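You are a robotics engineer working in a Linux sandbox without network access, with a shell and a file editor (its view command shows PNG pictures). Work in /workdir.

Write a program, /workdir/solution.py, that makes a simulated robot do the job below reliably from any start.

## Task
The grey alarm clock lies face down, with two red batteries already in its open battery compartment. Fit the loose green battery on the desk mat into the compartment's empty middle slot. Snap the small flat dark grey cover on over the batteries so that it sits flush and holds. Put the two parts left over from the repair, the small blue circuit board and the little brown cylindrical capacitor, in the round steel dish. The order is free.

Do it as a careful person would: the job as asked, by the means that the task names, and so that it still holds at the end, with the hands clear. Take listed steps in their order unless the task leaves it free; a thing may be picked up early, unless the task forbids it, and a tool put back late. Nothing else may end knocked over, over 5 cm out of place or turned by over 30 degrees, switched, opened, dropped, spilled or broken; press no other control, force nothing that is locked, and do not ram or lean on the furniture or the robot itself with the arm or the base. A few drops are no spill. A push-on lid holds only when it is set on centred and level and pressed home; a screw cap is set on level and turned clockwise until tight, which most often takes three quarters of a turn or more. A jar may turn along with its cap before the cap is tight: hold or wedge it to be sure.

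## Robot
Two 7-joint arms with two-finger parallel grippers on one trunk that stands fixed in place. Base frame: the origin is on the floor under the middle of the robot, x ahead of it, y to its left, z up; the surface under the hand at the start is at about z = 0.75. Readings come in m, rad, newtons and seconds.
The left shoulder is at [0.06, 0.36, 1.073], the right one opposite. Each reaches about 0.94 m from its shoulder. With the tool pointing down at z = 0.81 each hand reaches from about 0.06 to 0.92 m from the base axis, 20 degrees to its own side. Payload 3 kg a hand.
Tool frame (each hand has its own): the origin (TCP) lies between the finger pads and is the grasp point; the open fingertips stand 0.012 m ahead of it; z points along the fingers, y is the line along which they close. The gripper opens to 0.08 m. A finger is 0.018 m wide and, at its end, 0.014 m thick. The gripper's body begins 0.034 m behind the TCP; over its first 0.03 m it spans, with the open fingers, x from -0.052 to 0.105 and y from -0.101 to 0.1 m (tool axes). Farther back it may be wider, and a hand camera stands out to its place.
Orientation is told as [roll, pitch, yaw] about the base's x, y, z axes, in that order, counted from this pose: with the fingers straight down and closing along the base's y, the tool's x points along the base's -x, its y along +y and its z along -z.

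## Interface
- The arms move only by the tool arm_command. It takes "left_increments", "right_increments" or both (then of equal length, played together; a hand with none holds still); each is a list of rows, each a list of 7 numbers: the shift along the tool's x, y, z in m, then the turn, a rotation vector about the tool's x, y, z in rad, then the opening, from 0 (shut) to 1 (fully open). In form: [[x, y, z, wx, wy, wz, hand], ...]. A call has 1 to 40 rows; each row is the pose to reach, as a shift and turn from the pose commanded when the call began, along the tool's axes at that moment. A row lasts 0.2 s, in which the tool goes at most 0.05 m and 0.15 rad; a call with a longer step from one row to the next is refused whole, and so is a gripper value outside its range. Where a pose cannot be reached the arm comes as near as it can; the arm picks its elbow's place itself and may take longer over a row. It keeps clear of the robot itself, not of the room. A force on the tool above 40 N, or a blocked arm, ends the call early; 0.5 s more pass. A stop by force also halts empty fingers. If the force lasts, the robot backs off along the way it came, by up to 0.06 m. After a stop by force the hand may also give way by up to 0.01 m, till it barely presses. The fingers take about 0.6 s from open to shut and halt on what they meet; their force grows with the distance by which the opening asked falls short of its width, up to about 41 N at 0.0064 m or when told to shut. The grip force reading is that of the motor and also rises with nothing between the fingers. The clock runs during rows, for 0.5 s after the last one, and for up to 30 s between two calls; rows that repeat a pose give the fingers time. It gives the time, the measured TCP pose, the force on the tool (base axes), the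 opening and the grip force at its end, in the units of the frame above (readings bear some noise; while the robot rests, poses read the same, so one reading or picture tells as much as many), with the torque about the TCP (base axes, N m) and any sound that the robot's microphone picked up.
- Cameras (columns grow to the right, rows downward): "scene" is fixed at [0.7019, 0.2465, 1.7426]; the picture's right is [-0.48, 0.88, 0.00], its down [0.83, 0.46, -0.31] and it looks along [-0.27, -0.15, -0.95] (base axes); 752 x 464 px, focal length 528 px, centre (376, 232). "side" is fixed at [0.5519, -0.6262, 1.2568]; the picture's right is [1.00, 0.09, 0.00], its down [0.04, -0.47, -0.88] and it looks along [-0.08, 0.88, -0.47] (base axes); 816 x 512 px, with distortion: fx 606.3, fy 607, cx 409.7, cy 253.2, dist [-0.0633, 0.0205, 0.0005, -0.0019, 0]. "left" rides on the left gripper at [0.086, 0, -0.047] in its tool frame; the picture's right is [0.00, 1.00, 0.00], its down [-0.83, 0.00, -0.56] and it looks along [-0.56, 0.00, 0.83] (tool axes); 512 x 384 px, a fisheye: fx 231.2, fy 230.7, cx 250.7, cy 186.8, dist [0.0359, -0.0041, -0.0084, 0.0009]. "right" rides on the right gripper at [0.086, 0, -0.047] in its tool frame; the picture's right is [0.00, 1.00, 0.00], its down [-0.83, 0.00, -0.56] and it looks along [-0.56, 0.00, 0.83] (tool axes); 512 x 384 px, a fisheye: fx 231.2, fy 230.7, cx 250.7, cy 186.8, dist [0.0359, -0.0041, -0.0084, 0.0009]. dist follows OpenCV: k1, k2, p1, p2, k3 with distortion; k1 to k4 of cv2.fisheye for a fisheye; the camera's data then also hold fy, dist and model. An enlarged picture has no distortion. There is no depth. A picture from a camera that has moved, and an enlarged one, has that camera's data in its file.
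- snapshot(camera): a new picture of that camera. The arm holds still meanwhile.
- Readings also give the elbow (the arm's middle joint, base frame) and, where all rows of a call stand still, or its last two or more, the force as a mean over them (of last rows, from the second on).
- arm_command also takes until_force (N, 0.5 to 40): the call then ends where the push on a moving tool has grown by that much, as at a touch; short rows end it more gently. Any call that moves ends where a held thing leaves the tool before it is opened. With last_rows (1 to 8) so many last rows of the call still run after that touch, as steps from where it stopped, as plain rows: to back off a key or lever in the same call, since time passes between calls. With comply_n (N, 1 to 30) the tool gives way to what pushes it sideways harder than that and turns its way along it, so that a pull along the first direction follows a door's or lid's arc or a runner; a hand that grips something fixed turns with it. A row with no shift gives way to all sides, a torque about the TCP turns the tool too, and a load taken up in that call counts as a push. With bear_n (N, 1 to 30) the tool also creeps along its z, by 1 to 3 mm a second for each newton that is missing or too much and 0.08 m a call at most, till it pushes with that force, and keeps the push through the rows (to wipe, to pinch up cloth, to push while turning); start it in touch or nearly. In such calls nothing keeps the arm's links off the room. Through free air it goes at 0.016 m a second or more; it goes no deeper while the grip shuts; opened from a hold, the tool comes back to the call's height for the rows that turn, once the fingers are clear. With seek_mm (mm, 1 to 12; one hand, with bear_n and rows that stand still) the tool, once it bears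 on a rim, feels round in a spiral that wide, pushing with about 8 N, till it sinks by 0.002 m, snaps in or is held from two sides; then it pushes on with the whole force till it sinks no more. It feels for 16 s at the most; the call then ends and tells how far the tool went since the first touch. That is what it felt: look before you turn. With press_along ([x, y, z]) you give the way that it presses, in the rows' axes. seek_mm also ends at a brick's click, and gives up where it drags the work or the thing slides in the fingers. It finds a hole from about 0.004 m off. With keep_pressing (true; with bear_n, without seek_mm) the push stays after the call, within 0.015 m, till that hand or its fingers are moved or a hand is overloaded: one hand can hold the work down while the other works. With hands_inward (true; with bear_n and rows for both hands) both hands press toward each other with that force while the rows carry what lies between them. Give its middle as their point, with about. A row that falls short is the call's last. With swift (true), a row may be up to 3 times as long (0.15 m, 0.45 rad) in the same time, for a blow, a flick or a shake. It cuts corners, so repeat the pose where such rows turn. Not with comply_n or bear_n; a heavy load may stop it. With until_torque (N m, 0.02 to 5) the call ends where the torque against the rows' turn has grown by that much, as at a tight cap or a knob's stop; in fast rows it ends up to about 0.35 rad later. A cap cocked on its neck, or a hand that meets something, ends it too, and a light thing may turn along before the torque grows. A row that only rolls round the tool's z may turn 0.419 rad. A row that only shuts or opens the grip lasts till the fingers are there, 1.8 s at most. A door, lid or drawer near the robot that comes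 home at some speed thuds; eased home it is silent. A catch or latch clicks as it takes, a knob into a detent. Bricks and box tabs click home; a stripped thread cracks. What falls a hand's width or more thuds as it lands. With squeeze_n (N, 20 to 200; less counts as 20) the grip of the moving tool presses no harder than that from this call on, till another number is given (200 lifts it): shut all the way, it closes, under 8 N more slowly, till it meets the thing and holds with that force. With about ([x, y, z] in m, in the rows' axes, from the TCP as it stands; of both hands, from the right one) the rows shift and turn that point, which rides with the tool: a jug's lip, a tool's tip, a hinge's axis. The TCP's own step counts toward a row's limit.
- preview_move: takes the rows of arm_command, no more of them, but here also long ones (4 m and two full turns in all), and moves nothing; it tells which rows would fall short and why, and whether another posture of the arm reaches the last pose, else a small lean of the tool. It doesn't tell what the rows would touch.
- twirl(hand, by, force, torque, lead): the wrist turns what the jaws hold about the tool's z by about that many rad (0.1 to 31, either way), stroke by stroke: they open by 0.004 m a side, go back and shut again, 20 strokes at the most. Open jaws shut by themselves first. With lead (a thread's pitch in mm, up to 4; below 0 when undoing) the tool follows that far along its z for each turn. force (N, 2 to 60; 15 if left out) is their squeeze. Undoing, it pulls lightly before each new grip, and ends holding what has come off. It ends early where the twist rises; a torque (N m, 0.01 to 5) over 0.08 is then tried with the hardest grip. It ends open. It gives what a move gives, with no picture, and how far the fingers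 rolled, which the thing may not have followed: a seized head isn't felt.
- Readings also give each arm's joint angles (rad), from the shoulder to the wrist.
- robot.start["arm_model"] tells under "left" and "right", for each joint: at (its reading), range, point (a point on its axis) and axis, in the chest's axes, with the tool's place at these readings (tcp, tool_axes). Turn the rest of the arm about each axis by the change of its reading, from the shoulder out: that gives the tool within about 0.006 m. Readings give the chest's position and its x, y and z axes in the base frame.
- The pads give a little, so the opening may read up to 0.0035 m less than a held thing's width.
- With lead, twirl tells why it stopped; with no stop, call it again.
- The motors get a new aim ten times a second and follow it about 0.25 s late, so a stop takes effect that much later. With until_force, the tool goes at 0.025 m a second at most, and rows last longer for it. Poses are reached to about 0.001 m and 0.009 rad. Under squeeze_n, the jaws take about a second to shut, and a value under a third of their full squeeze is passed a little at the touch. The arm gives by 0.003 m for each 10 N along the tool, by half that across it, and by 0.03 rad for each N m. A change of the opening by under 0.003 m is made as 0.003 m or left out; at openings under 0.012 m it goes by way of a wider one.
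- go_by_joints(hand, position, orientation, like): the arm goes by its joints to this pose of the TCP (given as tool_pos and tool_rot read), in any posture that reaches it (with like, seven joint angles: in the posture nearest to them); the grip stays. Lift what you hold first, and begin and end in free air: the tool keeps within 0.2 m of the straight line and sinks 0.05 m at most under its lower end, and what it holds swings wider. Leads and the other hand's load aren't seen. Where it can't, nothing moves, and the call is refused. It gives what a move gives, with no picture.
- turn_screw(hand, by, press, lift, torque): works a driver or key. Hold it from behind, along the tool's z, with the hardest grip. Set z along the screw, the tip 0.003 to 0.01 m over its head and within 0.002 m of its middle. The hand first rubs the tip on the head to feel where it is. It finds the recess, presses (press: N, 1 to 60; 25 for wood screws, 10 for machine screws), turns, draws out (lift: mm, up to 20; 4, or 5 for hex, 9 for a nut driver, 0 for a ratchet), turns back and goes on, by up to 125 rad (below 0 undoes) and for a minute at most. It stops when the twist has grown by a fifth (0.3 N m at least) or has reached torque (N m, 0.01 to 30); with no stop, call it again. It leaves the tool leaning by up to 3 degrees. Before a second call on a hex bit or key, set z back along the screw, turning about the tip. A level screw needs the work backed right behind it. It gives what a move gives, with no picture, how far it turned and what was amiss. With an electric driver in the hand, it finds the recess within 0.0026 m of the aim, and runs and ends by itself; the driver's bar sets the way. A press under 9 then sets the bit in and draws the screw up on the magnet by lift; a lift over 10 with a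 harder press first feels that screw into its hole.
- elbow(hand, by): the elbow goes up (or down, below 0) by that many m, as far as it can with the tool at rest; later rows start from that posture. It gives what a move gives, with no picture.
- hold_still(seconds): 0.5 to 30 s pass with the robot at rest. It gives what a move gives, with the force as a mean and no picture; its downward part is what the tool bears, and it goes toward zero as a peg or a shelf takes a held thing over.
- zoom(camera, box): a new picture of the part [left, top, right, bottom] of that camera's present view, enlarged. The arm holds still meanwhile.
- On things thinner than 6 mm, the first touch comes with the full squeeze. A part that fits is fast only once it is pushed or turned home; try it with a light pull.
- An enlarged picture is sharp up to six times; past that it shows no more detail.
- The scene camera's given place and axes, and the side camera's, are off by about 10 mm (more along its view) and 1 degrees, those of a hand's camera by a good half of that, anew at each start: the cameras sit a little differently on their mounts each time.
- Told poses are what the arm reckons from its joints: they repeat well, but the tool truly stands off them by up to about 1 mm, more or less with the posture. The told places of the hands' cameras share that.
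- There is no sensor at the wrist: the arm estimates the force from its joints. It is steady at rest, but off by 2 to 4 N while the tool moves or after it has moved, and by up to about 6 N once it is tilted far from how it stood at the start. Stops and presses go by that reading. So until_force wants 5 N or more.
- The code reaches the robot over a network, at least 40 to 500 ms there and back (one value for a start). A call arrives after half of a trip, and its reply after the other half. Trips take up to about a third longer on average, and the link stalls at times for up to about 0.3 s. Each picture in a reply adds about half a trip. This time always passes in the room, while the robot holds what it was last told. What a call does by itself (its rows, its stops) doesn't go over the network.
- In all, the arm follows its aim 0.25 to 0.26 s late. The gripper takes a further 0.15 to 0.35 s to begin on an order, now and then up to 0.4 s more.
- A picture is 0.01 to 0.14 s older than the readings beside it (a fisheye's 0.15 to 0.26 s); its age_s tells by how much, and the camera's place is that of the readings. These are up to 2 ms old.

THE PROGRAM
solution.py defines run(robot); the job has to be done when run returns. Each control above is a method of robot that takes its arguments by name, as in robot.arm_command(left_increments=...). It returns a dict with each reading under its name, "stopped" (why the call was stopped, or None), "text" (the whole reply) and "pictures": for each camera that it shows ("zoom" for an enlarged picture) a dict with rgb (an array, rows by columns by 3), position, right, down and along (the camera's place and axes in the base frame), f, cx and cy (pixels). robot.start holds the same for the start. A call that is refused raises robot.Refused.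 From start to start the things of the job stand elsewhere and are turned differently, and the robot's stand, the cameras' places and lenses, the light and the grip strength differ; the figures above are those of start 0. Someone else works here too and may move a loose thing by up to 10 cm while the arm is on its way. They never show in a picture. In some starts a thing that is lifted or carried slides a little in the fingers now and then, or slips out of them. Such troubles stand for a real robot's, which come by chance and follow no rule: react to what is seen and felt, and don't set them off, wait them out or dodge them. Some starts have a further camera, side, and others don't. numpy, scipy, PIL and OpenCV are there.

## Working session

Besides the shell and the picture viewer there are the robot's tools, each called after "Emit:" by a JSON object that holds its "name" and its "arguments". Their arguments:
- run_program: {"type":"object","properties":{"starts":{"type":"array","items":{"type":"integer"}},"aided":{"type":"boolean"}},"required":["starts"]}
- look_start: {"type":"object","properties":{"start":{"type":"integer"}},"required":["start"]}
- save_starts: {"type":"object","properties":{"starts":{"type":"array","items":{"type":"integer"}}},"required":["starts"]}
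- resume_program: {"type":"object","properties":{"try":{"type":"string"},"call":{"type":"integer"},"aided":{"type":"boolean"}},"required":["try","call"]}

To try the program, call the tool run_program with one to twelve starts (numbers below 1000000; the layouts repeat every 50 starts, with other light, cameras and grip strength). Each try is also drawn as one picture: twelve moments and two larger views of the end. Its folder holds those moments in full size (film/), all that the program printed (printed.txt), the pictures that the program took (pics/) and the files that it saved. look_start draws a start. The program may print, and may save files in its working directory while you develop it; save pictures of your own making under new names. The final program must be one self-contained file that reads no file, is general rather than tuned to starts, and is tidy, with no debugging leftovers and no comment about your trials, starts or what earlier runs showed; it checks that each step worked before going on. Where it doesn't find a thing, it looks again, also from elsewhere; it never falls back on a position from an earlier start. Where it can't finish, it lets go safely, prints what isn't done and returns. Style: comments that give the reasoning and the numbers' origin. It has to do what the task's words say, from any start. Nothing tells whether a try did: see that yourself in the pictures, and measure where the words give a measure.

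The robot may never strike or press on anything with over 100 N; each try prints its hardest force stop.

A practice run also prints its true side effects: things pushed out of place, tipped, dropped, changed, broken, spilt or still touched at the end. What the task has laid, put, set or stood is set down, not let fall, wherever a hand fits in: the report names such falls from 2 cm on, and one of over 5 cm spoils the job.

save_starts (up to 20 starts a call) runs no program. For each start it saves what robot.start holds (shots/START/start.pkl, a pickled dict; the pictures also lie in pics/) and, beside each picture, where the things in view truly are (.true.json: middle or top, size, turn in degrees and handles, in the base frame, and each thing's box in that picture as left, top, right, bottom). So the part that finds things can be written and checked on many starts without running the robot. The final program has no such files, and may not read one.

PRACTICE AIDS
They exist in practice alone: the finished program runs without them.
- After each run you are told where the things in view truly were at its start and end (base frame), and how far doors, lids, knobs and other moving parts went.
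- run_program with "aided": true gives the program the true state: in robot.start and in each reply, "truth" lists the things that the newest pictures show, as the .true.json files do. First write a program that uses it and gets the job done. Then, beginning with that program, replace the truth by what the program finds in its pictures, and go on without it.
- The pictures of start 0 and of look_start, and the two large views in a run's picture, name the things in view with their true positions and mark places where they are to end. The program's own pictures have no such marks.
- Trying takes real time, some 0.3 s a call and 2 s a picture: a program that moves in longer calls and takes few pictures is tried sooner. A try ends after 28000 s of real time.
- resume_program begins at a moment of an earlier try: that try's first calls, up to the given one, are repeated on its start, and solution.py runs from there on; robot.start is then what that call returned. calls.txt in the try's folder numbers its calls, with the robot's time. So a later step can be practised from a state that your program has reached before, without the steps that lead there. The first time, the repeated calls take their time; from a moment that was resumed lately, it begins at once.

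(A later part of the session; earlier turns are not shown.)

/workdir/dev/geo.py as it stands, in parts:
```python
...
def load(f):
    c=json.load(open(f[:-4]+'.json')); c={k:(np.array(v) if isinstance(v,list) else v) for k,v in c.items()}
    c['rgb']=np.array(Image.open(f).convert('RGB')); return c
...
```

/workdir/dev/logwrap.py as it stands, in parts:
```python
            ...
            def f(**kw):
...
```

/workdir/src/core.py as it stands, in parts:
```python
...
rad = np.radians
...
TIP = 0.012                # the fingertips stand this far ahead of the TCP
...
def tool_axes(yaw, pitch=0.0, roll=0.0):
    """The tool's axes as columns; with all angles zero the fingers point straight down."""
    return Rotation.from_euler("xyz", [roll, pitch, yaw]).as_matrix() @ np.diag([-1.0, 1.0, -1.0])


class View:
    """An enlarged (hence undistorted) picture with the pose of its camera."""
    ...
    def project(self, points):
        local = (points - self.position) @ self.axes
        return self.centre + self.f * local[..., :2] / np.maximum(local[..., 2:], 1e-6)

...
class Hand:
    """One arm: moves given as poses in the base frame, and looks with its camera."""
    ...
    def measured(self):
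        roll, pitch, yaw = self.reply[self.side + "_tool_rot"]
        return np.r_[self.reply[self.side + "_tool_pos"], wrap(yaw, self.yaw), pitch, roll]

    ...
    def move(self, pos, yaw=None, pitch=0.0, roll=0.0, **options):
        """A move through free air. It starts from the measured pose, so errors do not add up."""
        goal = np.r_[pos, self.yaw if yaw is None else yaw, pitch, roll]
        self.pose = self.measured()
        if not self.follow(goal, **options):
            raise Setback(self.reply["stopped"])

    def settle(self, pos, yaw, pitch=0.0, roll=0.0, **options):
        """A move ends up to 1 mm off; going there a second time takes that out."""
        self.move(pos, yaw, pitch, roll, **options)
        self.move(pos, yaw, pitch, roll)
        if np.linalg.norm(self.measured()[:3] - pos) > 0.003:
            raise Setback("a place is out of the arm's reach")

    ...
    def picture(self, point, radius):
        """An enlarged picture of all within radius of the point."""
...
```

Emit:
{"name": "run_program", "arguments": {"starts": [0,1,2], "aided": true}}

```text
start 0: the program ran to its end; ended at 249 s after 156 calls; force stops 0; side effects: none; picture: runs/021_start0/film.png
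truly, at the start (base frame, m): small battery middle [0.48, 0.022, 0.758], turned 84.0 degrees; centre clock battery slot top [0.603, 0.275, 0.779], turned -95.0 degrees; alarm clock middle [0.605, 0.296, 0.772], turned -95.0 degrees; salvaged circuit board middle [0.534, -0.113, 0.757], turned 132.0 degrees; steel parts dish middle [0.702, -0.04, 0.774], turned -86.0 degrees; capacitor middle [0.453, 0.037, 0.759], turned -89.0 degrees; test lead plug middle [0.486, 0.34, 0.787], turned -5.0 degrees; range dial middle [0.481, 0.375, 0.783], turned to 135.0 degrees (shut 0.0, open 270.0); test lead plug middle [0.485, 0.326, 0.787], turned -5.0 degrees; space key middle [0.667, 0.375, 0.782], slid to -0.0 (shut 0.0, open 0.004); alt key middle [0.669, 0.447, 0.782], slid to -0.0 (shut 0.0, open 0.004); v key middle [0.687, 0.396, 0.782], slid to -0.0 (shut 0.0, open 0.004); c key middle [0.688, 0.415, 0.782], slid to -0.0 (shut 0.0, open 0.004); sys key middle [0.67, 0.47, 0.782], slid to -0.0 (shut 0.0, open 0.004); menu mouse button middle [0.585, 0.094, 0.775], slid to -0.0 (shut 0.0, open 0.001); b key middle [0.686, 0.377, 0.782], slid to -0.0 (shut 0.0, open 0.004)
truly, at the end (base frame, m): small battery middle [0.476, 0.023, 0.758], turned 85.0 degrees; centre clock battery slot top [0.603, 0.275, 0.779], turned -95.0 degrees; alarm clock middle [0.605, 0.296, 0.772], turned -95.0 degrees; salvaged circuit board middle [0.719, -0.035, 0.771], turned 102.0 degrees; steel parts dish middle [0.702, -0.04, 0.774], turned -86.0 degrees; capacitor middle [0.462, 0.037, 0.759], turned -90.0 degrees; range dial middle [0.481, 0.375, 0.783], turned to 135.0 degrees (shut 0.0, open 270.0); test lead plug middle [0.486, 0.34, 0.787], turned -5.0 degrees; multimeter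 middle [0.481, 0.379, 0.766], turned -5.0 degrees; test lead plug middle [0.485, 0.326, 0.787], turned -5.0 degrees; fine brush middle [0.536, 0.555, 0.756], turned -22.0 degrees; test probe middle [0.557, 0.371, 0.759], turned -88.0 degrees; battery cover middle [0.6, 0.47, 0.755], turned -90.0 degrees; sys key middle [0.67, 0.47, 0.782], slid to -0.0 (shut 0.0, open 0.004); ctrl key middle [0.671, 0.494, 0.782], slid to -0.0 (shut 0.0, open 0.004); alt key middle [0.669, 0.447, 0.782], slid to -0.0 (shut 0.0, open 0.004)
truly, parts that move: range dial turns from 0 (shut) to 270 (open) degrees: 135 at the start, 135 to 135 on the way, 135 at the end; space key slides from 0 (shut) to 4 (open) mm: -0 at the start, -0 to -0 on the way, -0 at the end; alt key slides from 0 (shut) to 4 (open) mm: -0 at the start, -0 to -0 on the way, -0 at the end; v key slides from 0 (shut) to 4 (open) mm: -0 at the start, -0 to -0 on the way, -0 at the end; c key slides from 0 (shut) to 4 (open) mm: -0 at the start, -0 to -0 on the way, -0 at the end; sys key slides from 0 (shut) to 4 (open) mm: -0 at the start, -0 to -0 on the way, -0 at the end; menu mouse button slides from 0 (shut) to 1 (open) mm: -0 at the start, -0 to -0 on the way, -0 at the end; b key slides from 0 (shut) to 4 (open) mm: -0 at the start, -0 to -0 on the way, -0 at the end
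 capacitor
the capacitor is not in the dish : the fingers missed the capacitor
    [75] held pcb [0.7 0.6 8.2 0.5 0. ] w 31.1 pick<put_in_dish
    [77] SLID pcb [ 1.2  0.  11.   0.4  1. ] w 31.1 move<settle<put_in_dish
done: not the circuit board is not in the dish
    [110] bat now [0.591, 0.277, 0.785] -92.0 0 from [0.476, 0.023, 0.758] move<look<close_look<locate<battery_in_slot
    [110] bat now [0.614, 0.274, 0.785] -92.0 1 from [0.591, 0.277, 0.785] move<look<close_look<locate<battery_in_slot
    [112] bat now [0.476, 0.023, 0.758] 85.0 60 from [0.614, 0.274, 0.785] move<rise<look<close_look<locate
    [112] bat now [0.591, 0.277, 0.785] -92.0 0 from [0.476, 0.023, 0.758] move<rise<look<close_look<locate
    [112] bat now [0.614, 0.274, 0.785] -92.0 1 from [0.591, 0.277, 0.785] move<rise<look<close_look<locate
    [113] bat now [0.476, 0.023, 0.758] 85.0 60 from [0.614, 0.274, 0.785] move<look<close_look<locate<lay_battery
the battery is not fitted : the fingers missed the battery
    [126] bat now [0.614, 0.274, 0.785] -92.0 1 from [0.476, 0.023, 0.758] move<look<close_look<locate<battery_in_slot
    [126] bat now [0.591, 0.277, 0.785] -92.0 0 from [0.614, 0.274, 0.785] move<look<close_look<locate<battery_in_slot
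    [128] bat now [0.476, 0.023, 0.758] 85.0 60 from [0.591, 0.277, 0.785] move<rise<look<close_look<locate
    [128] bat now [0.614, 0.274, 0.785] -92.0 1 from [0.476, 0.023, 0.758] move<rise<look<close_look<locate
    [128] bat now [0.591, 0.277, 0.785] -92.0 0 from [0.614, 0.274, 0.785] move<rise<look<close_look<locate
    [129] bat now [0.476, 0.023, 0.758] 85.0 60 from [0.591, 0.277, 0.785] move<look<close_look<locate<lay_battery
the battery is not fitted : the fingers missed the battery
    [141] bat now [0.614, 0.274, 0.785] -92.0 1 from [0.476, 0.023, 0.758] move<look<close_look<locate<battery_in_slot
    [141] bat now [0.591, 0.277, 0.785] -92.0 0 from [0.614, 0.274, 0.785] move<look<close_look<locate<battery_in_slot
    [143] bat now [0.476, 0.023, 0.758] 85.0 60 from [0.591, 0.277, 0.785] move<rise<look<close_look<locate
    [143] bat now [0.591, 0.277, 0.785] -92.0 0 from [0.476, 0.023, 0.758] move<rise<look<close_look<locate
    [143] bat now [0.614, 0.274, 0.785] -92.0 1 from [0.591, 0.277, 0.785] move<rise<look<close_look<locate
    [144] bat now [0.476, 0.023, 0.758] 85.0 60 from [0.614, 0.274, 0.785] move<look<close_look<locate<lay_battery
the battery is not fitted : the fingers missed the battery
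calls 156 pics 33 t 248.6

start 1: the program ran to its end; ended at 329 s after 195 calls; force stops 0; side effects: none; picture: runs/021_start1/film.png
truly, at the start (base frame, m): small battery middle [0.416, -0.053, 0.758], turned 10.0 degrees; centre clock battery slot top [0.553, 0.175, 0.779], turned -95.0 degrees; alarm clock middle [0.555, 0.196, 0.772], turned -95.0 degrees; salvaged circuit board middle [0.387, -0.199, 0.757], turned 105.0 degrees; steel parts dish middle [0.62, -0.168, 0.774], turned 6.0 degrees; capacitor middle [0.425, -0.139, 0.759], turned 40.0 degrees; monitor power button middle [0.87, -0.077, 0.963], slid to -0.0 (shut 0.0, open 0.002); test lead plug middle [0.436, 0.24, 0.787], turned -5.0 degrees; test lead plug middle [0.435, 0.226, 0.787], turned -5.0 degrees; plastic jug middle [0.584, -0.413, 0.818], turned -10.0 degrees; range dial middle [0.431, 0.275, 0.783], turned to 135.0 degrees (shut 0.0, open 270.0); keypad plus key middle [0.656, -0.014, 0.782], slid to -0.0 (shut 0.0, open 0.004); keypad minus key middle [0.684, -0.015, 0.782], slid to -0.0 (shut 0.0, open 0.004); keypad enter key middle [0.618, -0.013, 0.782], slid to -0.0 (shut 0.0, open 0.004); multimeter middle [0.431, 0.279, 0.766], turned -5.0 degrees; ribbon cable middle [0.517, 0.196, 0.777], its own corners [[0.514, 0.204, 0.762], [0.514, 0.187, 0.762], [0.527, 0.187, 0.788], [0.528, 0.204, 0.788]], 53% lying open
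truly, at the end (base frame, m): small battery middle [0.556, 0.175, 0.784], turned -94.0 degrees; centre clock battery slot top [0.556, 0.175, 0.779], turned -94.0 degrees; alarm clock middle [0.557, 0.196, 0.772], turned -94.0 degrees; salvaged circuit board middle [0.64, -0.167, 0.771], turned 94.0 degrees; steel parts dish middle [0.621, -0.168, 0.774], turned 6.0 degrees; capacitor middle [0.594, -0.164, 0.773], turned -86.0 degrees; fine brush middle [0.486, 0.455, 0.756], turned -22.0 degrees; phone charger middle [0.447, 0.689, 0.818], turned -90.0 degrees; lamp adaptor middle [0.481, 0.689, 0.822], turned -90.0 degrees; phone middle [0.473, 0.599, 0.758], turned -70.0 degrees; lamp lead middle [0.526, 0.685, 0.812]; ctrl key middle [0.621, 0.394, 0.782], slid to -0.0 (shut 0.0, open 0.004); travel adaptor middle [0.399, 0.686, 0.798], turned -90.0 degrees; sys key middle [0.62, 0.37, 0.782], slid to -0.0 (shut 0.0, open 0.004); range dial middle [0.431, 0.275, 0.783], turned to 135.0 degrees (shut 0.0, open 270.0); shift key middle [0.64, 0.384, 0.782], slid to -0.0 (shut 0.0, open 0.004)
truly, parts that move: monitor power button slides from 0 (shut) to 2 (open) mm: -0 at the start, -0 to -0 on the way, -0 at the end; range dial turns from 0 (shut) to 270 (open) degrees: 135 at the start, 135 to 135 on the way, 135 at the end; keypad plus key slides from 0 (shut) to 4 (open) mm: -0 at the start, -0 to -0 on the way, -0 at the end; keypad minus key slides from 0 (shut) to 4 (open) mm: -0 at the start, -0 to -0 on the way, -0 at the end; keypad enter key slides from 0 (shut) to 4 (open) mm: -0 at the start, -0 to -0 on the way, -0 at the end; keypad period key slides from 0 (shut) to 4 (open) mm: -0 at the start, -0 to -0 on the way, -0 at the end; menu mouse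 button slides from 0 (shut) to 1 (open) mm: -0 at the start, -0 to -0 on the way, -0 at the end; keypad three key slides from 0 (shut) to 4 (open) mm: -0 at the start, -0 to -0 on the way, -0 at the end
 now [0.544, 0.177, 0.784] -94.0 1 from [0.556, 0.175, 0.784] fit_cover
    [186] bat now [0.566, 0.175, 0.784] -94.0 3 from [0.544, 0.177, 0.784] fit_cover
    [187] bat now [0.556, 0.175, 0.784] -94.0 1 from [0.566, 0.175, 0.784] fit_cover
    [187] bat now [0.544, 0.177, 0.784] -94.0 1 from [0.556, 0.175, 0.784] fit_cover
    [187] bat now [0.567, 0.175, 0.784] -94.0 3 from [0.544, 0.177, 0.784] fit_cover
    [188] bat now [0.556, 0.175, 0.784] -94.0 1 from [0.567, 0.175, 0.784] fit_cover
    [188] bat now [0.567, 0.175, 0.784] -94.0 3 from [0.556, 0.175, 0.784] fit_cover
    [188] bat now [0.544, 0.177, 0.784] -94.0 1 from [0.567, 0.175, 0.784] fit_cover
    [189] bat now [0.556, 0.175, 0.784] -94.0 1 from [0.544, 0.177, 0.784] fit_cover
    [189] bat now [0.567, 0.175, 0.784] -94.0 3 from [0.556, 0.175, 0.784] fit_cover
    [189] bat now [0.544, 0.177, 0.784] -94.0 1 from [0.567, 0.175, 0.784] fit_cover
    [190] bat now [0.556, 0.175, 0.784] -94.0 1 from [0.544, 0.177, 0.784] fit_cover
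    [190] bat now [0.544, 0.177, 0.784] -94.0 1 from [0.556, 0.175, 0.784] fit_cover
    [190] bat now [0.567, 0.175, 0.784] -94.0 3 from [0.544, 0.177, 0.784] fit_cover
    [190] fit_cover ['heard: snap']
   snap True 26 [-5.3  1.3 23.3] 0.7956 0.7942
    [191] bat now [0.556, 0.175, 0.784] -94.0 1 from [0.567, 0.175, 0.784] fit_cover
    [191] bat now [0.544, 0.177, 0.784] -94.0 1 from [0.556, 0.175, 0.784] fit_cover
    [191] bat now [0.566, 0.175, 0.784] -94.0 3 from [0.544, 0.177, 0.784] fit_cover
    [192] bat now [0.556, 0.175, 0.784] -94.0 1 from [0.566, 0.175, 0.784] touch<fit_cover
    [192] bat now [0.544, 0.177, 0.784] -94.0 1 from [0.556, 0.175, 0.784] touch<fit_cover
    [192] bat now [0.567, 0.175, 0.784] -94.0 3 from [0.544, 0.177, 0.784] touch<fit_cover
   after 0.7945
    [193] bat now [0.556, 0.175, 0.784] -94.0 1 from [0.567, 0.175, 0.784] move<rise<fit_cover
    [193] bat now [0.544, 0.177, 0.784] -94.0 1 from [0.556, 0.175, 0.784] move<rise<fit_cover
    [193] bat now [0.567, 0.175, 0.784] -94.0 3 from [0.544, 0.177, 0.784] move<rise<fit_cover
done: not the cover is not on
    [194] bat now [0.556, 0.175, 0.784] -94.0 1 from [0.567, 0.175, 0.784] move<rise<park
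    [194] bat now [0.544, 0.177, 0.784] -94.0 1 from [0.556, 0.175, 0.784] move<rise<park
    [194] bat now [0.567, 0.175, 0.784] -94.0 3 from [0.544, 0.177, 0.784] move<rise<park
    [195] bat now [0.556, 0.175, 0.784] -94.0 1 from [0.567, 0.175, 0.784] move<park
calls 195 pics 35 t 328.6

start 2: the program ran to its end; ended at 438 s after 251 calls; force stops 0; side effects: none; picture: runs/021_start2/film.png
truly, at the start (base frame, m): small battery middle [0.606, -0.016, 0.758], turned -75.0 degrees; centre clock battery slot top [0.653, 0.225, 0.779], turned -95.0 degrees; alarm clock middle [0.655, 0.246, 0.772], turned -95.0 degrees; salvaged circuit board middle [0.591, -0.19, 0.757], turned -101.0 degrees; steel parts dish middle [0.73, -0.1, 0.774], turned -90.0 degrees; capacitor middle [0.621, -0.091, 0.759], turned 53.0 degrees; small battery middle [0.641, 0.227, 0.785], turned -92.0 degrees; test lead plug middle [0.536, 0.29, 0.787], turned -5.0 degrees; test lead plug middle [0.535, 0.276, 0.787], turned -5.0 degrees; ribbon cable middle [0.617, 0.246, 0.777], its own corners [[0.614, 0.254, 0.762], [0.614, 0.237, 0.762], [0.627, 0.237, 0.788], [0.628, 0.254, 0.788]], 53% lying open; small battery middle [0.664, 0.224, 0.785], turned -92.0 degrees; range dial middle [0.531, 0.325, 0.783], turned to 135.0 degrees (shut 0.0, open 270.0); second alt key middle [0.715, 0.254, 0.782], slid to -0.0 (shut 0.0, open 0.004); space key middle [0.717, 0.325, 0.782], slid to -0.0 (shut 0.0, open 0.004); ribbon end tab middle [0.612, 0.245, 0.762], turned -90.0 degrees; fn key middle [0.714, 0.23, 0.782], slid to -0.0 (shut 0.0, open 0.004)
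truly, at the end (base frame, m): small battery middle [0.656, 0.224, 0.784], turned -95.0 degrees; centre clock battery slot top [0.655, 0.224, 0.779], turned -95.0 degrees; alarm clock middle [0.657, 0.244, 0.772], turned -95.0 degrees; salvaged circuit board middle [0.75, -0.098, 0.771], turned 96.0 degrees; steel parts dish middle [0.733, -0.1, 0.774], turned -92.0 degrees; capacitor middle [0.628, -0.096, 0.759], turned 55.0 degrees; range dial middle [0.531, 0.325, 0.783], turned to 135.0 degrees (shut 0.0, open 270.0); fine brush middle [0.586, 0.505, 0.756], turned -22.0 degrees; multimeter middle [0.531, 0.329, 0.766], turned -5.0 degrees; test lead plug middle [0.536, 0.29, 0.787], turned -5.0 degrees; test lead plug middle [0.535, 0.276, 0.787], turned -5.0 degrees; phone middle [0.573, 0.649, 0.758], turned -70.0 degrees; phone charger middle [0.547, 0.739, 0.818], turned -90.0 degrees; test probe middle [0.607, 0.321, 0.759], turned -88.0 degrees; travel adaptor middle [0.499, 0.736, 0.798], turned -90.0 degrees; test lead middle [0.475, 0.399, 0.694]
truly, parts that move: range dial turns from 0 (shut) to 270 (open) degrees: 135 at the start, 135 to 135 on the way, 135 at the end; second alt key slides from 0 (shut) to 4 (open) mm: -0 at the start, -0 to -0 on the way, -0 at the end; space key slides from 0 (shut) to 4 (open) mm: -0 at the start, -0 to -0 on the way, -0 at the end; fn key slides from 0 (shut) to 4 (open) mm: -0 at the start, -0 to -0 on the way, -0 at the end; menu mouse button slides from 0 (shut) to 1 (open) mm: -0 at the start, -0 to -0 on the way, -0 at the end; scroll wheel turns from 0 (shut) to 360 (open) degrees: -0 at the start, -0 to -0 on the way, -0 at the end; keypad enter key slides from 0 (shut) to 4 (open) mm: -0 at the start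, -0 to -0 on the way, -0 at the end; monitor power button slides from 0 (shut) to 2 (open) mm: -0 at the start, -0 to -0 on the way, -0 at the end
0.784] move<look<survey<leads<locate
    [225] bat now [0.656, 0.224, 0.784] -95.0 0 from [0.666, 0.223, 0.785] move<look<survey<leads<locate
the cover is not on : the cover is nowhere to be seen
    [227] bat now [0.666, 0.223, 0.785] -95.0 1 from [0.656, 0.224, 0.784] move<look<close_look<locate<fit_cover
    [227] bat now [0.643, 0.225, 0.784] -95.0 5 from [0.666, 0.223, 0.785] move<look<close_look<locate<fit_cover
    [229] bat now [0.656, 0.224, 0.784] -95.0 0 from [0.643, 0.225, 0.784] move<rise<look<leads<locate
    [229] bat now [0.666, 0.223, 0.785] -95.0 1 from [0.656, 0.224, 0.784] move<rise<look<leads<locate
    [229] bat now [0.643, 0.225, 0.784] -95.0 5 from [0.666, 0.223, 0.785] move<rise<look<leads<locate
    [230] bat now [0.656, 0.224, 0.784] -95.0 0 from [0.643, 0.225, 0.784] move<look<leads<locate<fit_cover
    [230] bat now [0.666, 0.223, 0.785] -95.0 1 from [0.656, 0.224, 0.784] move<look<leads<locate<fit_cover
    [230] bat now [0.643, 0.225, 0.784] -95.0 5 from [0.666, 0.223, 0.785] move<look<leads<locate<fit_cover
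    [232] bat now [0.656, 0.224, 0.784] -95.0 0 from [0.643, 0.225, 0.784] move<look<survey<leads<locate
    [234] bat now [0.666, 0.223, 0.785] -95.0 1 from [0.656, 0.224, 0.784] move<look<survey<leads<locate
    [234] bat now [0.643, 0.225, 0.784] -95.0 5 from [0.666, 0.223, 0.785] move<look<survey<leads<locate
    [236] bat now [0.656, 0.224, 0.784] -95.0 0 from [0.643, 0.225, 0.784] move<look<survey<leads<locate
    [238] bat now [0.666, 0.223, 0.785] -95.0 1 from [0.656, 0.224, 0.784] move<look<survey<leads<locate
    [238] bat now [0.643, 0.225, 0.784] -95.0 5 from [0.666, 0.223, 0.785] move<look<survey<leads<locate
    [240] bat now [0.656, 0.224, 0.784] -95.0 0 from [0.643, 0.225, 0.784] move<look<survey<leads<locate
    [244] bat now [0.643, 0.225, 0.784] -95.0 5 from [0.656, 0.224, 0.784] move<look<survey<leads<locate
    [244] bat now [0.666, 0.223, 0.785] -95.0 1 from [0.643, 0.225, 0.784] move<look<survey<leads<locate
    [245] bat now [0.656, 0.224, 0.784] -95.0 0 from [0.666, 0.223, 0.785] move<look<survey<leads<locate
    [247] bat now [0.643, 0.225, 0.784] -95.0 5 from [0.656, 0.224, 0.784] move<look<survey<leads<locate
    [247] bat now [0.666, 0.223, 0.785] -95.0 1 from [0.643, 0.225, 0.784] move<look<survey<leads<locate
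    [249] bat now [0.656, 0.224, 0.784] -95.0 0 from [0.666, 0.223, 0.785] move<look<survey<leads<locate
the cover is not on : the cover is nowhere to be seen
calls 251 pics 63 t 437.5
```

```bash
cd /workdir && for s in 0 1 2; do echo == $s; grep -v "bat now" runs/021_start$s/printed.txt | cut -c1-200; done; head -50 runs/021_start0/calls.txt | cut -c1-250 | tail -32
```

```text
== 0
    [32] cap now [0.457, 0.037, 0.759] -90.0 45 from [0.453, 0.037, 0.759] pick<put_in_dish
    [33] cap now [0.464, 0.037, 0.759] -90.0 105 from [0.457, 0.037, 0.759] set_opening<pick<put_in_dish
the capacitor is not in the dish : the fingers missed the capacitor
    [48] cap now [0.461, 0.038, 0.759] -89.0 90 from [0.464, 0.037, 0.759] set_opening<pick<put_in_dish
the capacitor is not in the dish : the fingers missed the capacitor
the capacitor is not in the dish : the fingers missed the capacitor
    [75] held pcb [0.7 0.6 8.2 0.5 0. ] w 31.1 pick<put_in_dish
    [77] SLID pcb [ 1.2  0.  11.   0.4  1. ] w 31.1 move<settle<put_in_dish
done: not the circuit board is not in the dish
the battery is not fitted : the fingers missed the battery
the battery is not fitted : the fingers missed the battery
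the battery is not fitted : the fingers missed the battery
calls 156 pics 33 t 248.6
== 1
    [32] held cap [8.1 0.5 6.5 0.4 0. ] w 11.3 pick<put_in_dish
done: not the capacitor is not in the dish
    [56] held pcb [ 0.7 -0.3  8.8 -0.1  0. ] w 31.1 pick<put_in_dish
done: not the circuit board is not in the dish
    [102] held bat [11.8  0.1  9.4 -0.3  0. ] w 8.8 pick<lay_battery<fit_battery
    [105] held bat [12.4 -0.1  8.7 -0.5  0. ] w 8.8 move<rise<look<close_look<locate
    [106] held bat [12.2  0.6  9.5  0.4 16. ] w 8.8 move<look<close_look<locate<lay_battery
    [108] held bat [12.3 -0.3  9.1 -0.4 20. ] w 8.8 move<lay_battery<fit_battery
    [109] held bat [12.3 -0.1  9.4  0.3 20. ] w 8.8 move<settle<lay_battery<fit_battery
    [110] held bat [12.1  0.2  9.1  0.2 20. ] w 8.8 move<settle<lay_battery<fit_battery
    [111] held bat [12.2  0.4  9.   0.2 20. ] w 8.8 lay_battery<fit_battery
   battery [-0.0017 -0.0011] -0.6243438720703437
    [125] clock now [0.557, 0.199, 0.772] -95.0 0 from [0.555, 0.196, 0.772] pinch<fit_battery
   battery [ 0.0003 -0.0009] -0.26641845703127326
   press 0.7968999999999999
    [139] clock now [0.556, 0.196, 0.772] -95.0 0 from [0.557, 0.199, 0.772] pinch<fit_battery
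   battery [ 0.0003 -0.0011] -0.39744567871095443
   press 0.7896
   battery [-0.0001 -0.0011] -0.23498535156246145
done: not the battery is not fitted
    [165] held cov [ 0.8 -0.1 10.9  0.2  0. ] w 38.0 pick<fit_cover
    [172] held bat [ 0.   1.3 26.8 -0.6  1. ] w 38.0 move<settle<fit_cover
    [173] held bat [ 0.3 -0.4 28.5 -0.7  1. ] w 38.0 move<settle<fit_cover
    [174] held bat [ 0.1  0.6 22.1 -0.7  1. ] w 38.0 touch<fit_cover
   cover touch 0.7941
   cover [ 0.0006 -0.0019] 0.6456947326659422 0.44274479150772095
    [190] fit_cover ['heard: snap']
   snap True 26 [-5.3  1.3 23.3] 0.7956 0.7942
   after 0.7945
done: not the cover is not on
calls 195 pics 35 t 328.6
== 2
the capacitor is not in the dish : the fingers missed the capacitor
    [45] cap now [0.624, -0.093, 0.759] 55.0 0 from [0.621, -0.091, 0.759] pick<put_in_dish
    [46] cap now [0.628, -0.096, 0.759] 55.0 45 from [0.624, -0.093, 0.759] set_opening<pick<put_in_dish
the capacitor is not in the dish : the fingers missed the capacitor
    [57] dish now [0.733, -0.1, 0.774] -92.0 0 from [0.73, -0.1, 0.774] move<pick<put_in_dish
the capacitor is not in the dish : the fingers missed the capacitor
    [71] held pcb [-0.4  0.1  8.5 -0.   0. ] w 31.0 pick<put_in_dish
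    [73] SLID pcb [2.4 0.2 8.1 0.  0. ] w 31.0 move<settle<put_in_dish
done: not the circuit board is not in the dish
    [120] held bat [11.3 -0.   8.9 -0.2  0. ] w 8.9 pick<lay_battery<fit_battery
    [123] held bat [10.6  0.2  8.4 -0.3  0. ] w 8.9 move<rise<look<close_look<locate
    [124] held bat [11.3 -0.2  8.8 -0.1 15. ] w 8.9 move<look<close_look<locate<lay_battery
    [126] held bat [11.5 -0.1  8.8 -0.2 20. ] w 8.9 move<lay_battery<fit_battery
    [127] held bat [11.2  0.6  8.7  0.4 20. ] w 8.9 move<settle<lay_battery<fit_battery
    [128] held bat [10.9  0.5  8.9 -0.  20. ] w 8.9 move<settle<lay_battery<fit_battery
    [129] held bat [11.4  0.4  8.7 -0.  20. ] w 8.9 lay_battery<fit_battery
   battery [-0.0032 -0.0011] 0.8554763793944468
    [143] clock now [0.657, 0.248, 0.772] -95.0 0 from [0.655, 0.246, 0.772] pinch<fit_battery
   battery [-0.0001 -0.0012] 0.5296897888184089
   press 0.7965
    [162] clock now [0.656, 0.245, 0.772] -95.0 0 from [0.657, 0.248, 0.772] pinch<fit_battery
   battery [ 0.0002 -0.0012] 0.24319458007815675
   press 0.7892
   battery [-0.0002 -0.0011] -0.17242813110355526
done: not the battery is not fitted
    [197] held cov [ 0.3 -0.  10.4 -0.   0. ] w 38.0 pick<fit_cover
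    [201] cov now [0.652, 0.184, 0.792] -95.0 10 from [0.661, 0.284, 0.843] move<look<close_look<locate<fit_cover
    [201] move<look<close_look<locate<fit_cover ['stopped in row 5 (left hand): the held thing left the tool; the commanded pose is now the measured one']
the cover is not on : stopped in row 5 (left hand): the held thing left the tool; the commanded pose is now the measured one
the cover is not on : the cover is nowhere to be seen
the cover is not on : the cover is nowhere to be seen
calls 251 pics 63 t 437.5
19 23.9 s zoom
20 25.9 s arm_command
21 28.1 s arm_command
22 28.2 s zoom
23 31.6 s arm_command
24 31.7 s zoom
25 33.0 s arm_command
26 34.1 s arm_command
27 34.9 s arm_command
28 39.5 s arm_command
29 40.7 s arm_command
30 41.9 s arm_command
31 42.7 s arm_command
32 44.4 s arm_command
33 46.6 s arm_command
34 47.8 s arm_command
35 48.6 s arm_command
36 52.3 s arm_command
37 52.4 s zoom
38 55.7 s arm_command
39 55.8 s zoom
40 57.2 s arm_command
41 58.3 s arm_command
42 59.1 s arm_command
43 63.7 s arm_command
44 65.0 s arm_command
45 66.1 s arm_command
46 66.9 s arm_command
47 68.8 s arm_command
48 71.2 s arm_command
49 72.4 s arm_command
50 76.0 s arm_command
```

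View /workdir/runs/021_start0/film.png

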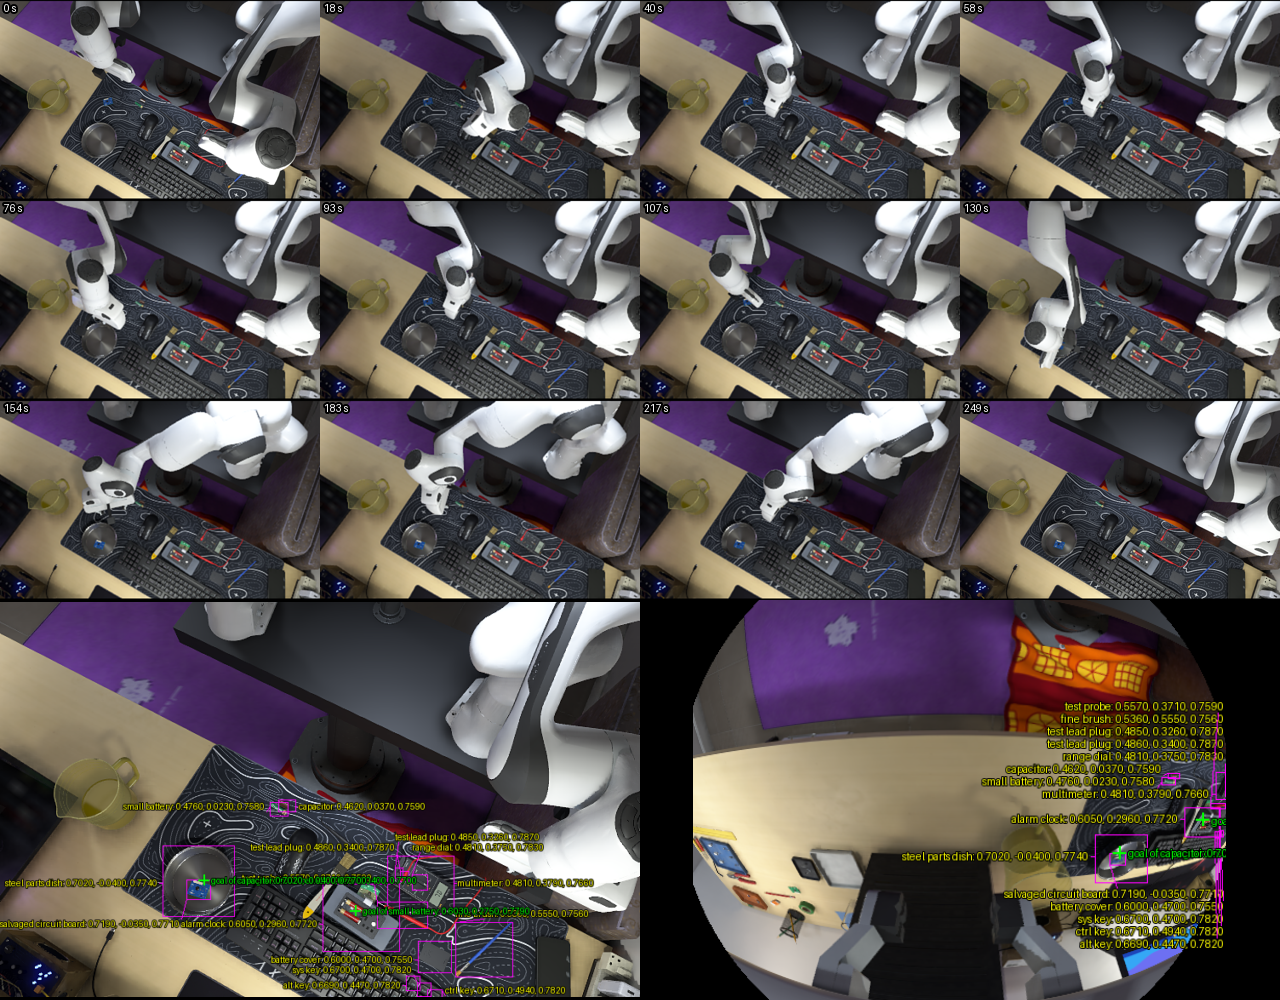

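```bash
cd /workdir && cat > dev/e15.py <<'E'

def run(robot):
    import pickle
    R=Hand(robot,'right'); L=Hand(robot,'left')
    R.settle(np.array([0.5,-0.12,0.95]),rad(90),opening=0.02,hold=3)
    # left camera looks level along -y
    A=tool_axes(rad(-90),rad(-50)); cam=np.array([0.5,0.10,0.97])
    L.move(cam-A@L.mount[0],rad(-90),rad(-50),opening=0.08)
    v=L.picture(np.array([0.5,-0.12,0.98]),0.09)
    pickle.dump((vars(v),R.measured(),R.width),open('f.pkl','wb'))
E
cat src/core.py dev/e15.py > solution.py
```

```text
(no output)
```

Emit:
{"name": "run_program", "arguments": {"starts": [0], "aided": true}}

```text
start 0: the program ran to its end; ended at 9 s after 4 calls; force stops 0; side effects: none; picture: runs/022_start0/film.png
truly, at the start (base frame, m): small battery middle [0.48, 0.022, 0.758], turned 84.0 degrees; centre clock battery slot top [0.603, 0.275, 0.779], turned -95.0 degrees; alarm clock middle [0.605, 0.296, 0.772], turned -95.0 degrees; salvaged circuit board middle [0.534, -0.113, 0.757], turned 132.0 degrees; steel parts dish middle [0.702, -0.04, 0.774], turned -86.0 degrees; capacitor middle [0.453, 0.037, 0.759], turned -89.0 degrees; test lead plug middle [0.486, 0.34, 0.787], turned -5.0 degrees; range dial middle [0.481, 0.375, 0.783], turned to 135.0 degrees (shut 0.0, open 270.0); test lead plug middle [0.485, 0.326, 0.787], turned -5.0 degrees; space key middle [0.667, 0.375, 0.782], slid to -0.0 (shut 0.0, open 0.004); alt key middle [0.669, 0.447, 0.782], slid to -0.0 (shut 0.0, open 0.004); v key middle [0.687, 0.396, 0.782], slid to -0.0 (shut 0.0, open 0.004); c key middle [0.688, 0.415, 0.782], slid to -0.0 (shut 0.0, open 0.004); sys key middle [0.67, 0.47, 0.782], slid to -0.0 (shut 0.0, open 0.004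); menu mouse button middle [0.585, 0.094, 0.775], slid to -0.0 (shut 0.0, open 0.001); b key middle [0.686, 0.377, 0.782], slid to -0.0 (shut 0.0, open 0.004)
truly, at the end (base frame, m): small battery middle [0.48, 0.022, 0.758], turned 84.0 degrees; centre clock battery slot top [0.603, 0.275, 0.779], turned -95.0 degrees; alarm clock middle [0.605, 0.296, 0.772], turned -95.0 degrees; salvaged circuit board middle [0.534, -0.113, 0.757], turned 132.0 degrees; steel parts dish middle [0.702, -0.04, 0.774], turned -86.0 degrees; capacitor middle [0.453, 0.037, 0.759], turned -89.0 degrees; menu mouse button middle [0.585, 0.094, 0.775], slid to -0.0 (shut 0.0, open 0.001); scroll wheel middle [0.581, 0.11, 0.777], turned to -0.0 degrees (shut 0.0, open 360.0); computer mouse middle [0.547, 0.111, 0.773], turned -91.0 degrees; main mouse button middle [0.586, 0.126, 0.775], slid to -0.0 (shut 0.0, open 0.001); plastic jug middle [0.634, -0.313, 0.818], turned -10.0 degrees; keypad enter key middle [0.668, 0.087, 0.782], slid to -0.0 (shut 0.0, open 0.004); keypad period key middle [0.659, 0.106, 0.782], slid to -0.0 (shut 0.0, open 0.004); keypad three key middle [0.678, 0.106, 0.782], slid to -0.0 (shut 0.0, open 0.004); keypad zero key middle [0.66, 0.135, 0.782], slid to -0.0 (shut 0.0, open 0.004); test probe middle [0.474, 0.201, 0.759], turned 79.0 degrees
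truly, parts that move: range dial turns from 0 (shut) to 270 (open) degrees: 135 at the start, 135 to 135 on the way, 135 at the end; space key slides from 0 (shut) to 4 (open) mm: -0 at the start, -0 to -0 on the way, -0 at the end; alt key slides from 0 (shut) to 4 (open) mm: -0 at the start, -0 to -0 on the way, -0 at the end; v key slides from 0 (shut) to 4 (open) mm: -0 at the start, -0 to -0 on the way, -0 at the end; c key slides from 0 (shut) to 4 (open) mm: -0 at the start, -0 to -0 on the way, -0 at the end; sys key slides from 0 (shut) to 4 (open) mm: -0 at the start, -0 to -0 on the way, -0 at the end; menu mouse button slides from 0 (shut) to 1 (open) mm: -0 at the start, -0 to -0 on the way, -0 at the end; b key slides from 0 (shut) to 4 (open) mm: -0 at the start, -0 to -0 on the way, -0 at the end
```

```bash
cd /workdir && cat > tmp/d8.py <<'E'
exec(open('dev/ds.py').read())
v,p,w=pickle.load(open('runs/022_start0/f.pkl','rb')); v=View(**v); print(p,w)
X,Z=np.meshgrid(np.arange(-0.11,0.11,0.00025),np.arange(0.11,-0.03,-0.00025))
P=np.stack([p[0]+X,p[1]+0.009+0*X,p[2]-TIP+Z],-1); s=v.project(P).astype(np.float32)
im=cv2.remap(v.rgb,s[...,0],s[...,1],cv2.INTER_LINEAR)
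for k in range(0,im.shape[1],40): im[::4,k]=(255,255,0)
for k in range(0,im.shape[0],40): im[k,::4]=(255,255,0)
Image.fromarray(im).save('tmp/a.png')
E
python3 tmp/d8.py
```

```text
[ 0.5004 -0.1205  0.95    1.574  -0.002   0.002 ] 0.0204
```

View /workdir/tmp/a.png

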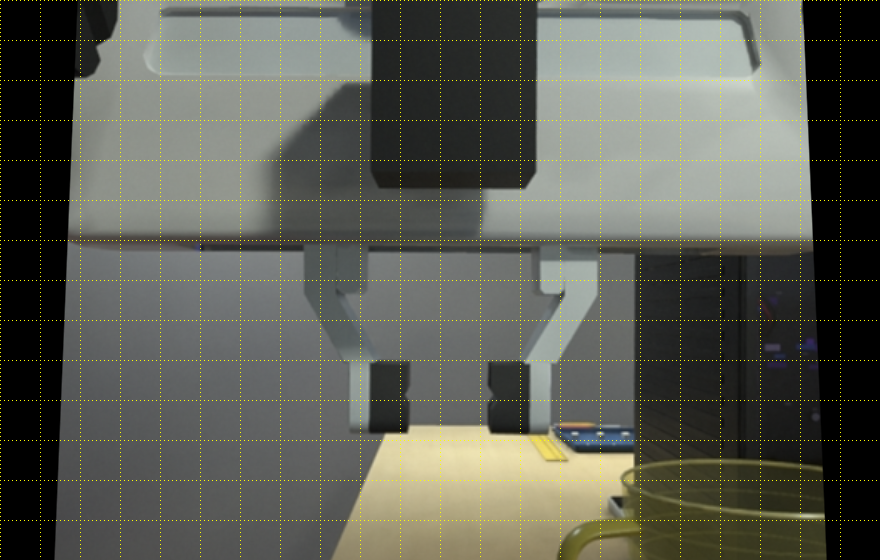

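```bash
cd /workdir && cat > tmp/d9.py <<'E'
import pickle,numpy as np
np.set_printoptions(suppress=True,precision=3,linewidth=200)
A=pickle.load(open('tmp/alltruth.pkl','rb'))
rad=np.radians
def u(a): return np.array([np.cos(a),np.sin(a)])
def ax(a): return np.array([u(a),u(a+np.pi/2)])
def outline(c,y,L,W):
    g=np.stack(np.meshgrid(np.linspace(-L/2,L/2,25),np.linspace(-W/2,W/2,13)),-1).reshape(-1,2)
    return c+g@ax(y)
def clear(c,y,op,obs):
    return min(np.maximum(np.abs((P-c)@u(y))-0.0095,np.abs((P-c)@u(y+np.pi/2))-op/2-th).min() for P,th in obs)
for s,T in A.items():
    o=np.array(T['centre clock battery slot']['top'][:2])
    G={n:[np.array(T[k]['centre'][:2]),np.radians(T[k]['yaw']),*T[k]['size'][:2]] for n,k in dict(cap='capacitor',pcb='salvaged circuit board',bat='small battery').items()}
    full={n:outline(*g) for n,g in G.items()}
    G['cap'][0]=G['cap'][0]+0.009*u(G['cap'][1]); G['cap'][2]=0.025
    dish=np.array(T['steel parts dish']['centre'][:2]); rim=dish+0.075*u(np.linspace(0,7,300)).T
    t=np.linspace(0,7,300); m=np.stack([np.sign(np.cos(t))*np.abs(np.cos(t))**0.7*0.062,np.sign(np.sin(t))*np.abs(np.sin(t))**0.7*0.032],1)+o+[-0.056,-0.164]
    left=['cap','pcb','bat']; row=[]
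    for n in list(left):
        left.remove(n); obs=[(rim,0.0265)]+[(full[k],0.015) for k in left]
        c,y,L,W=G[n]; own=outline(c,y,L,W); res=[]
        for sh,tn in [(0.011 if n=='bat' else 0,0)]+[(sh,tn) for tn in(0,20,-20,35,-35) for sh in (0,0.25*L,-0.25*L,0.38*L,-0.38*L)]+[(0,90)]:
            yy=y+rad(tn); cc=c+sh*u(y); loc=(own-cc)@ax(yy).T; v=loc[np.abs(loc[:,0])<0.011,1]
            cc=cc+(v.max()+v.min())/2*u(yy+np.pi/2); op=np.ptp(v)+0.006
            res.append((round(1000*clear(cc,yy,op,obs),1),round(1000*clear(cc,yy,op,[(m,0.017)]),1),round(sh*1000),tn))
        if min(res[0][:2])<3: print(s,n,'nominal',res[0][:2],'first ok',next((r for r in res if r[0]>=2.5),None),'best',max(res),'len',res[-1][:2])
E
python3 tmp/d9.py; python3 - <<'E'
from PIL import Image; import glob
print({Image.open(f).size for f in glob.glob('/workdir/runs/021_start2/pics/*.png')})
E
```

```text
0 cap nominal (np.float64(-2.2), np.float64(41.6)) first ok (np.float64(9.6), np.float64(29.9), 0, 90) best (np.float64(9.6), np.float64(29.9), 0, 90) len (np.float64(9.6), np.float64(29.9))
2 cap nominal (np.float64(-3.5), np.float64(65.0)) first ok (np.float64(4.5), np.float64(65.1), -6, -20) best (np.float64(16.8), np.float64(78.3), -10, -35) len (np.float64(8.0), np.float64(59.3))
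9 cap nominal (np.float64(-1.3), np.float64(80.3)) first ok (np.float64(3.0), np.float64(70.8), -10, 0) best (np.float64(21.3), np.float64(42.2), -10, 35) len (np.float64(7.9), np.float64(57.3))
34 bat nominal (np.float64(-2.4), np.float64(80.4)) first ok (np.float64(3.5), np.float64(69.4), 0, 0) best (np.float64(35.3), np.float64(28.5), -17, 35) len (np.float64(5.0), np.float64(36.9))
49 cap nominal (np.float64(0.8), np.float64(96.1)) first ok (np.float64(3.1), np.float64(91.6), -6, 0) best (np.float64(7.7), np.float64(95.4), -10, 35) len (np.float64(7.5), np.float64(83.7))
{(752, 464), (512, 512), (512, 384), (816, 512)}
```

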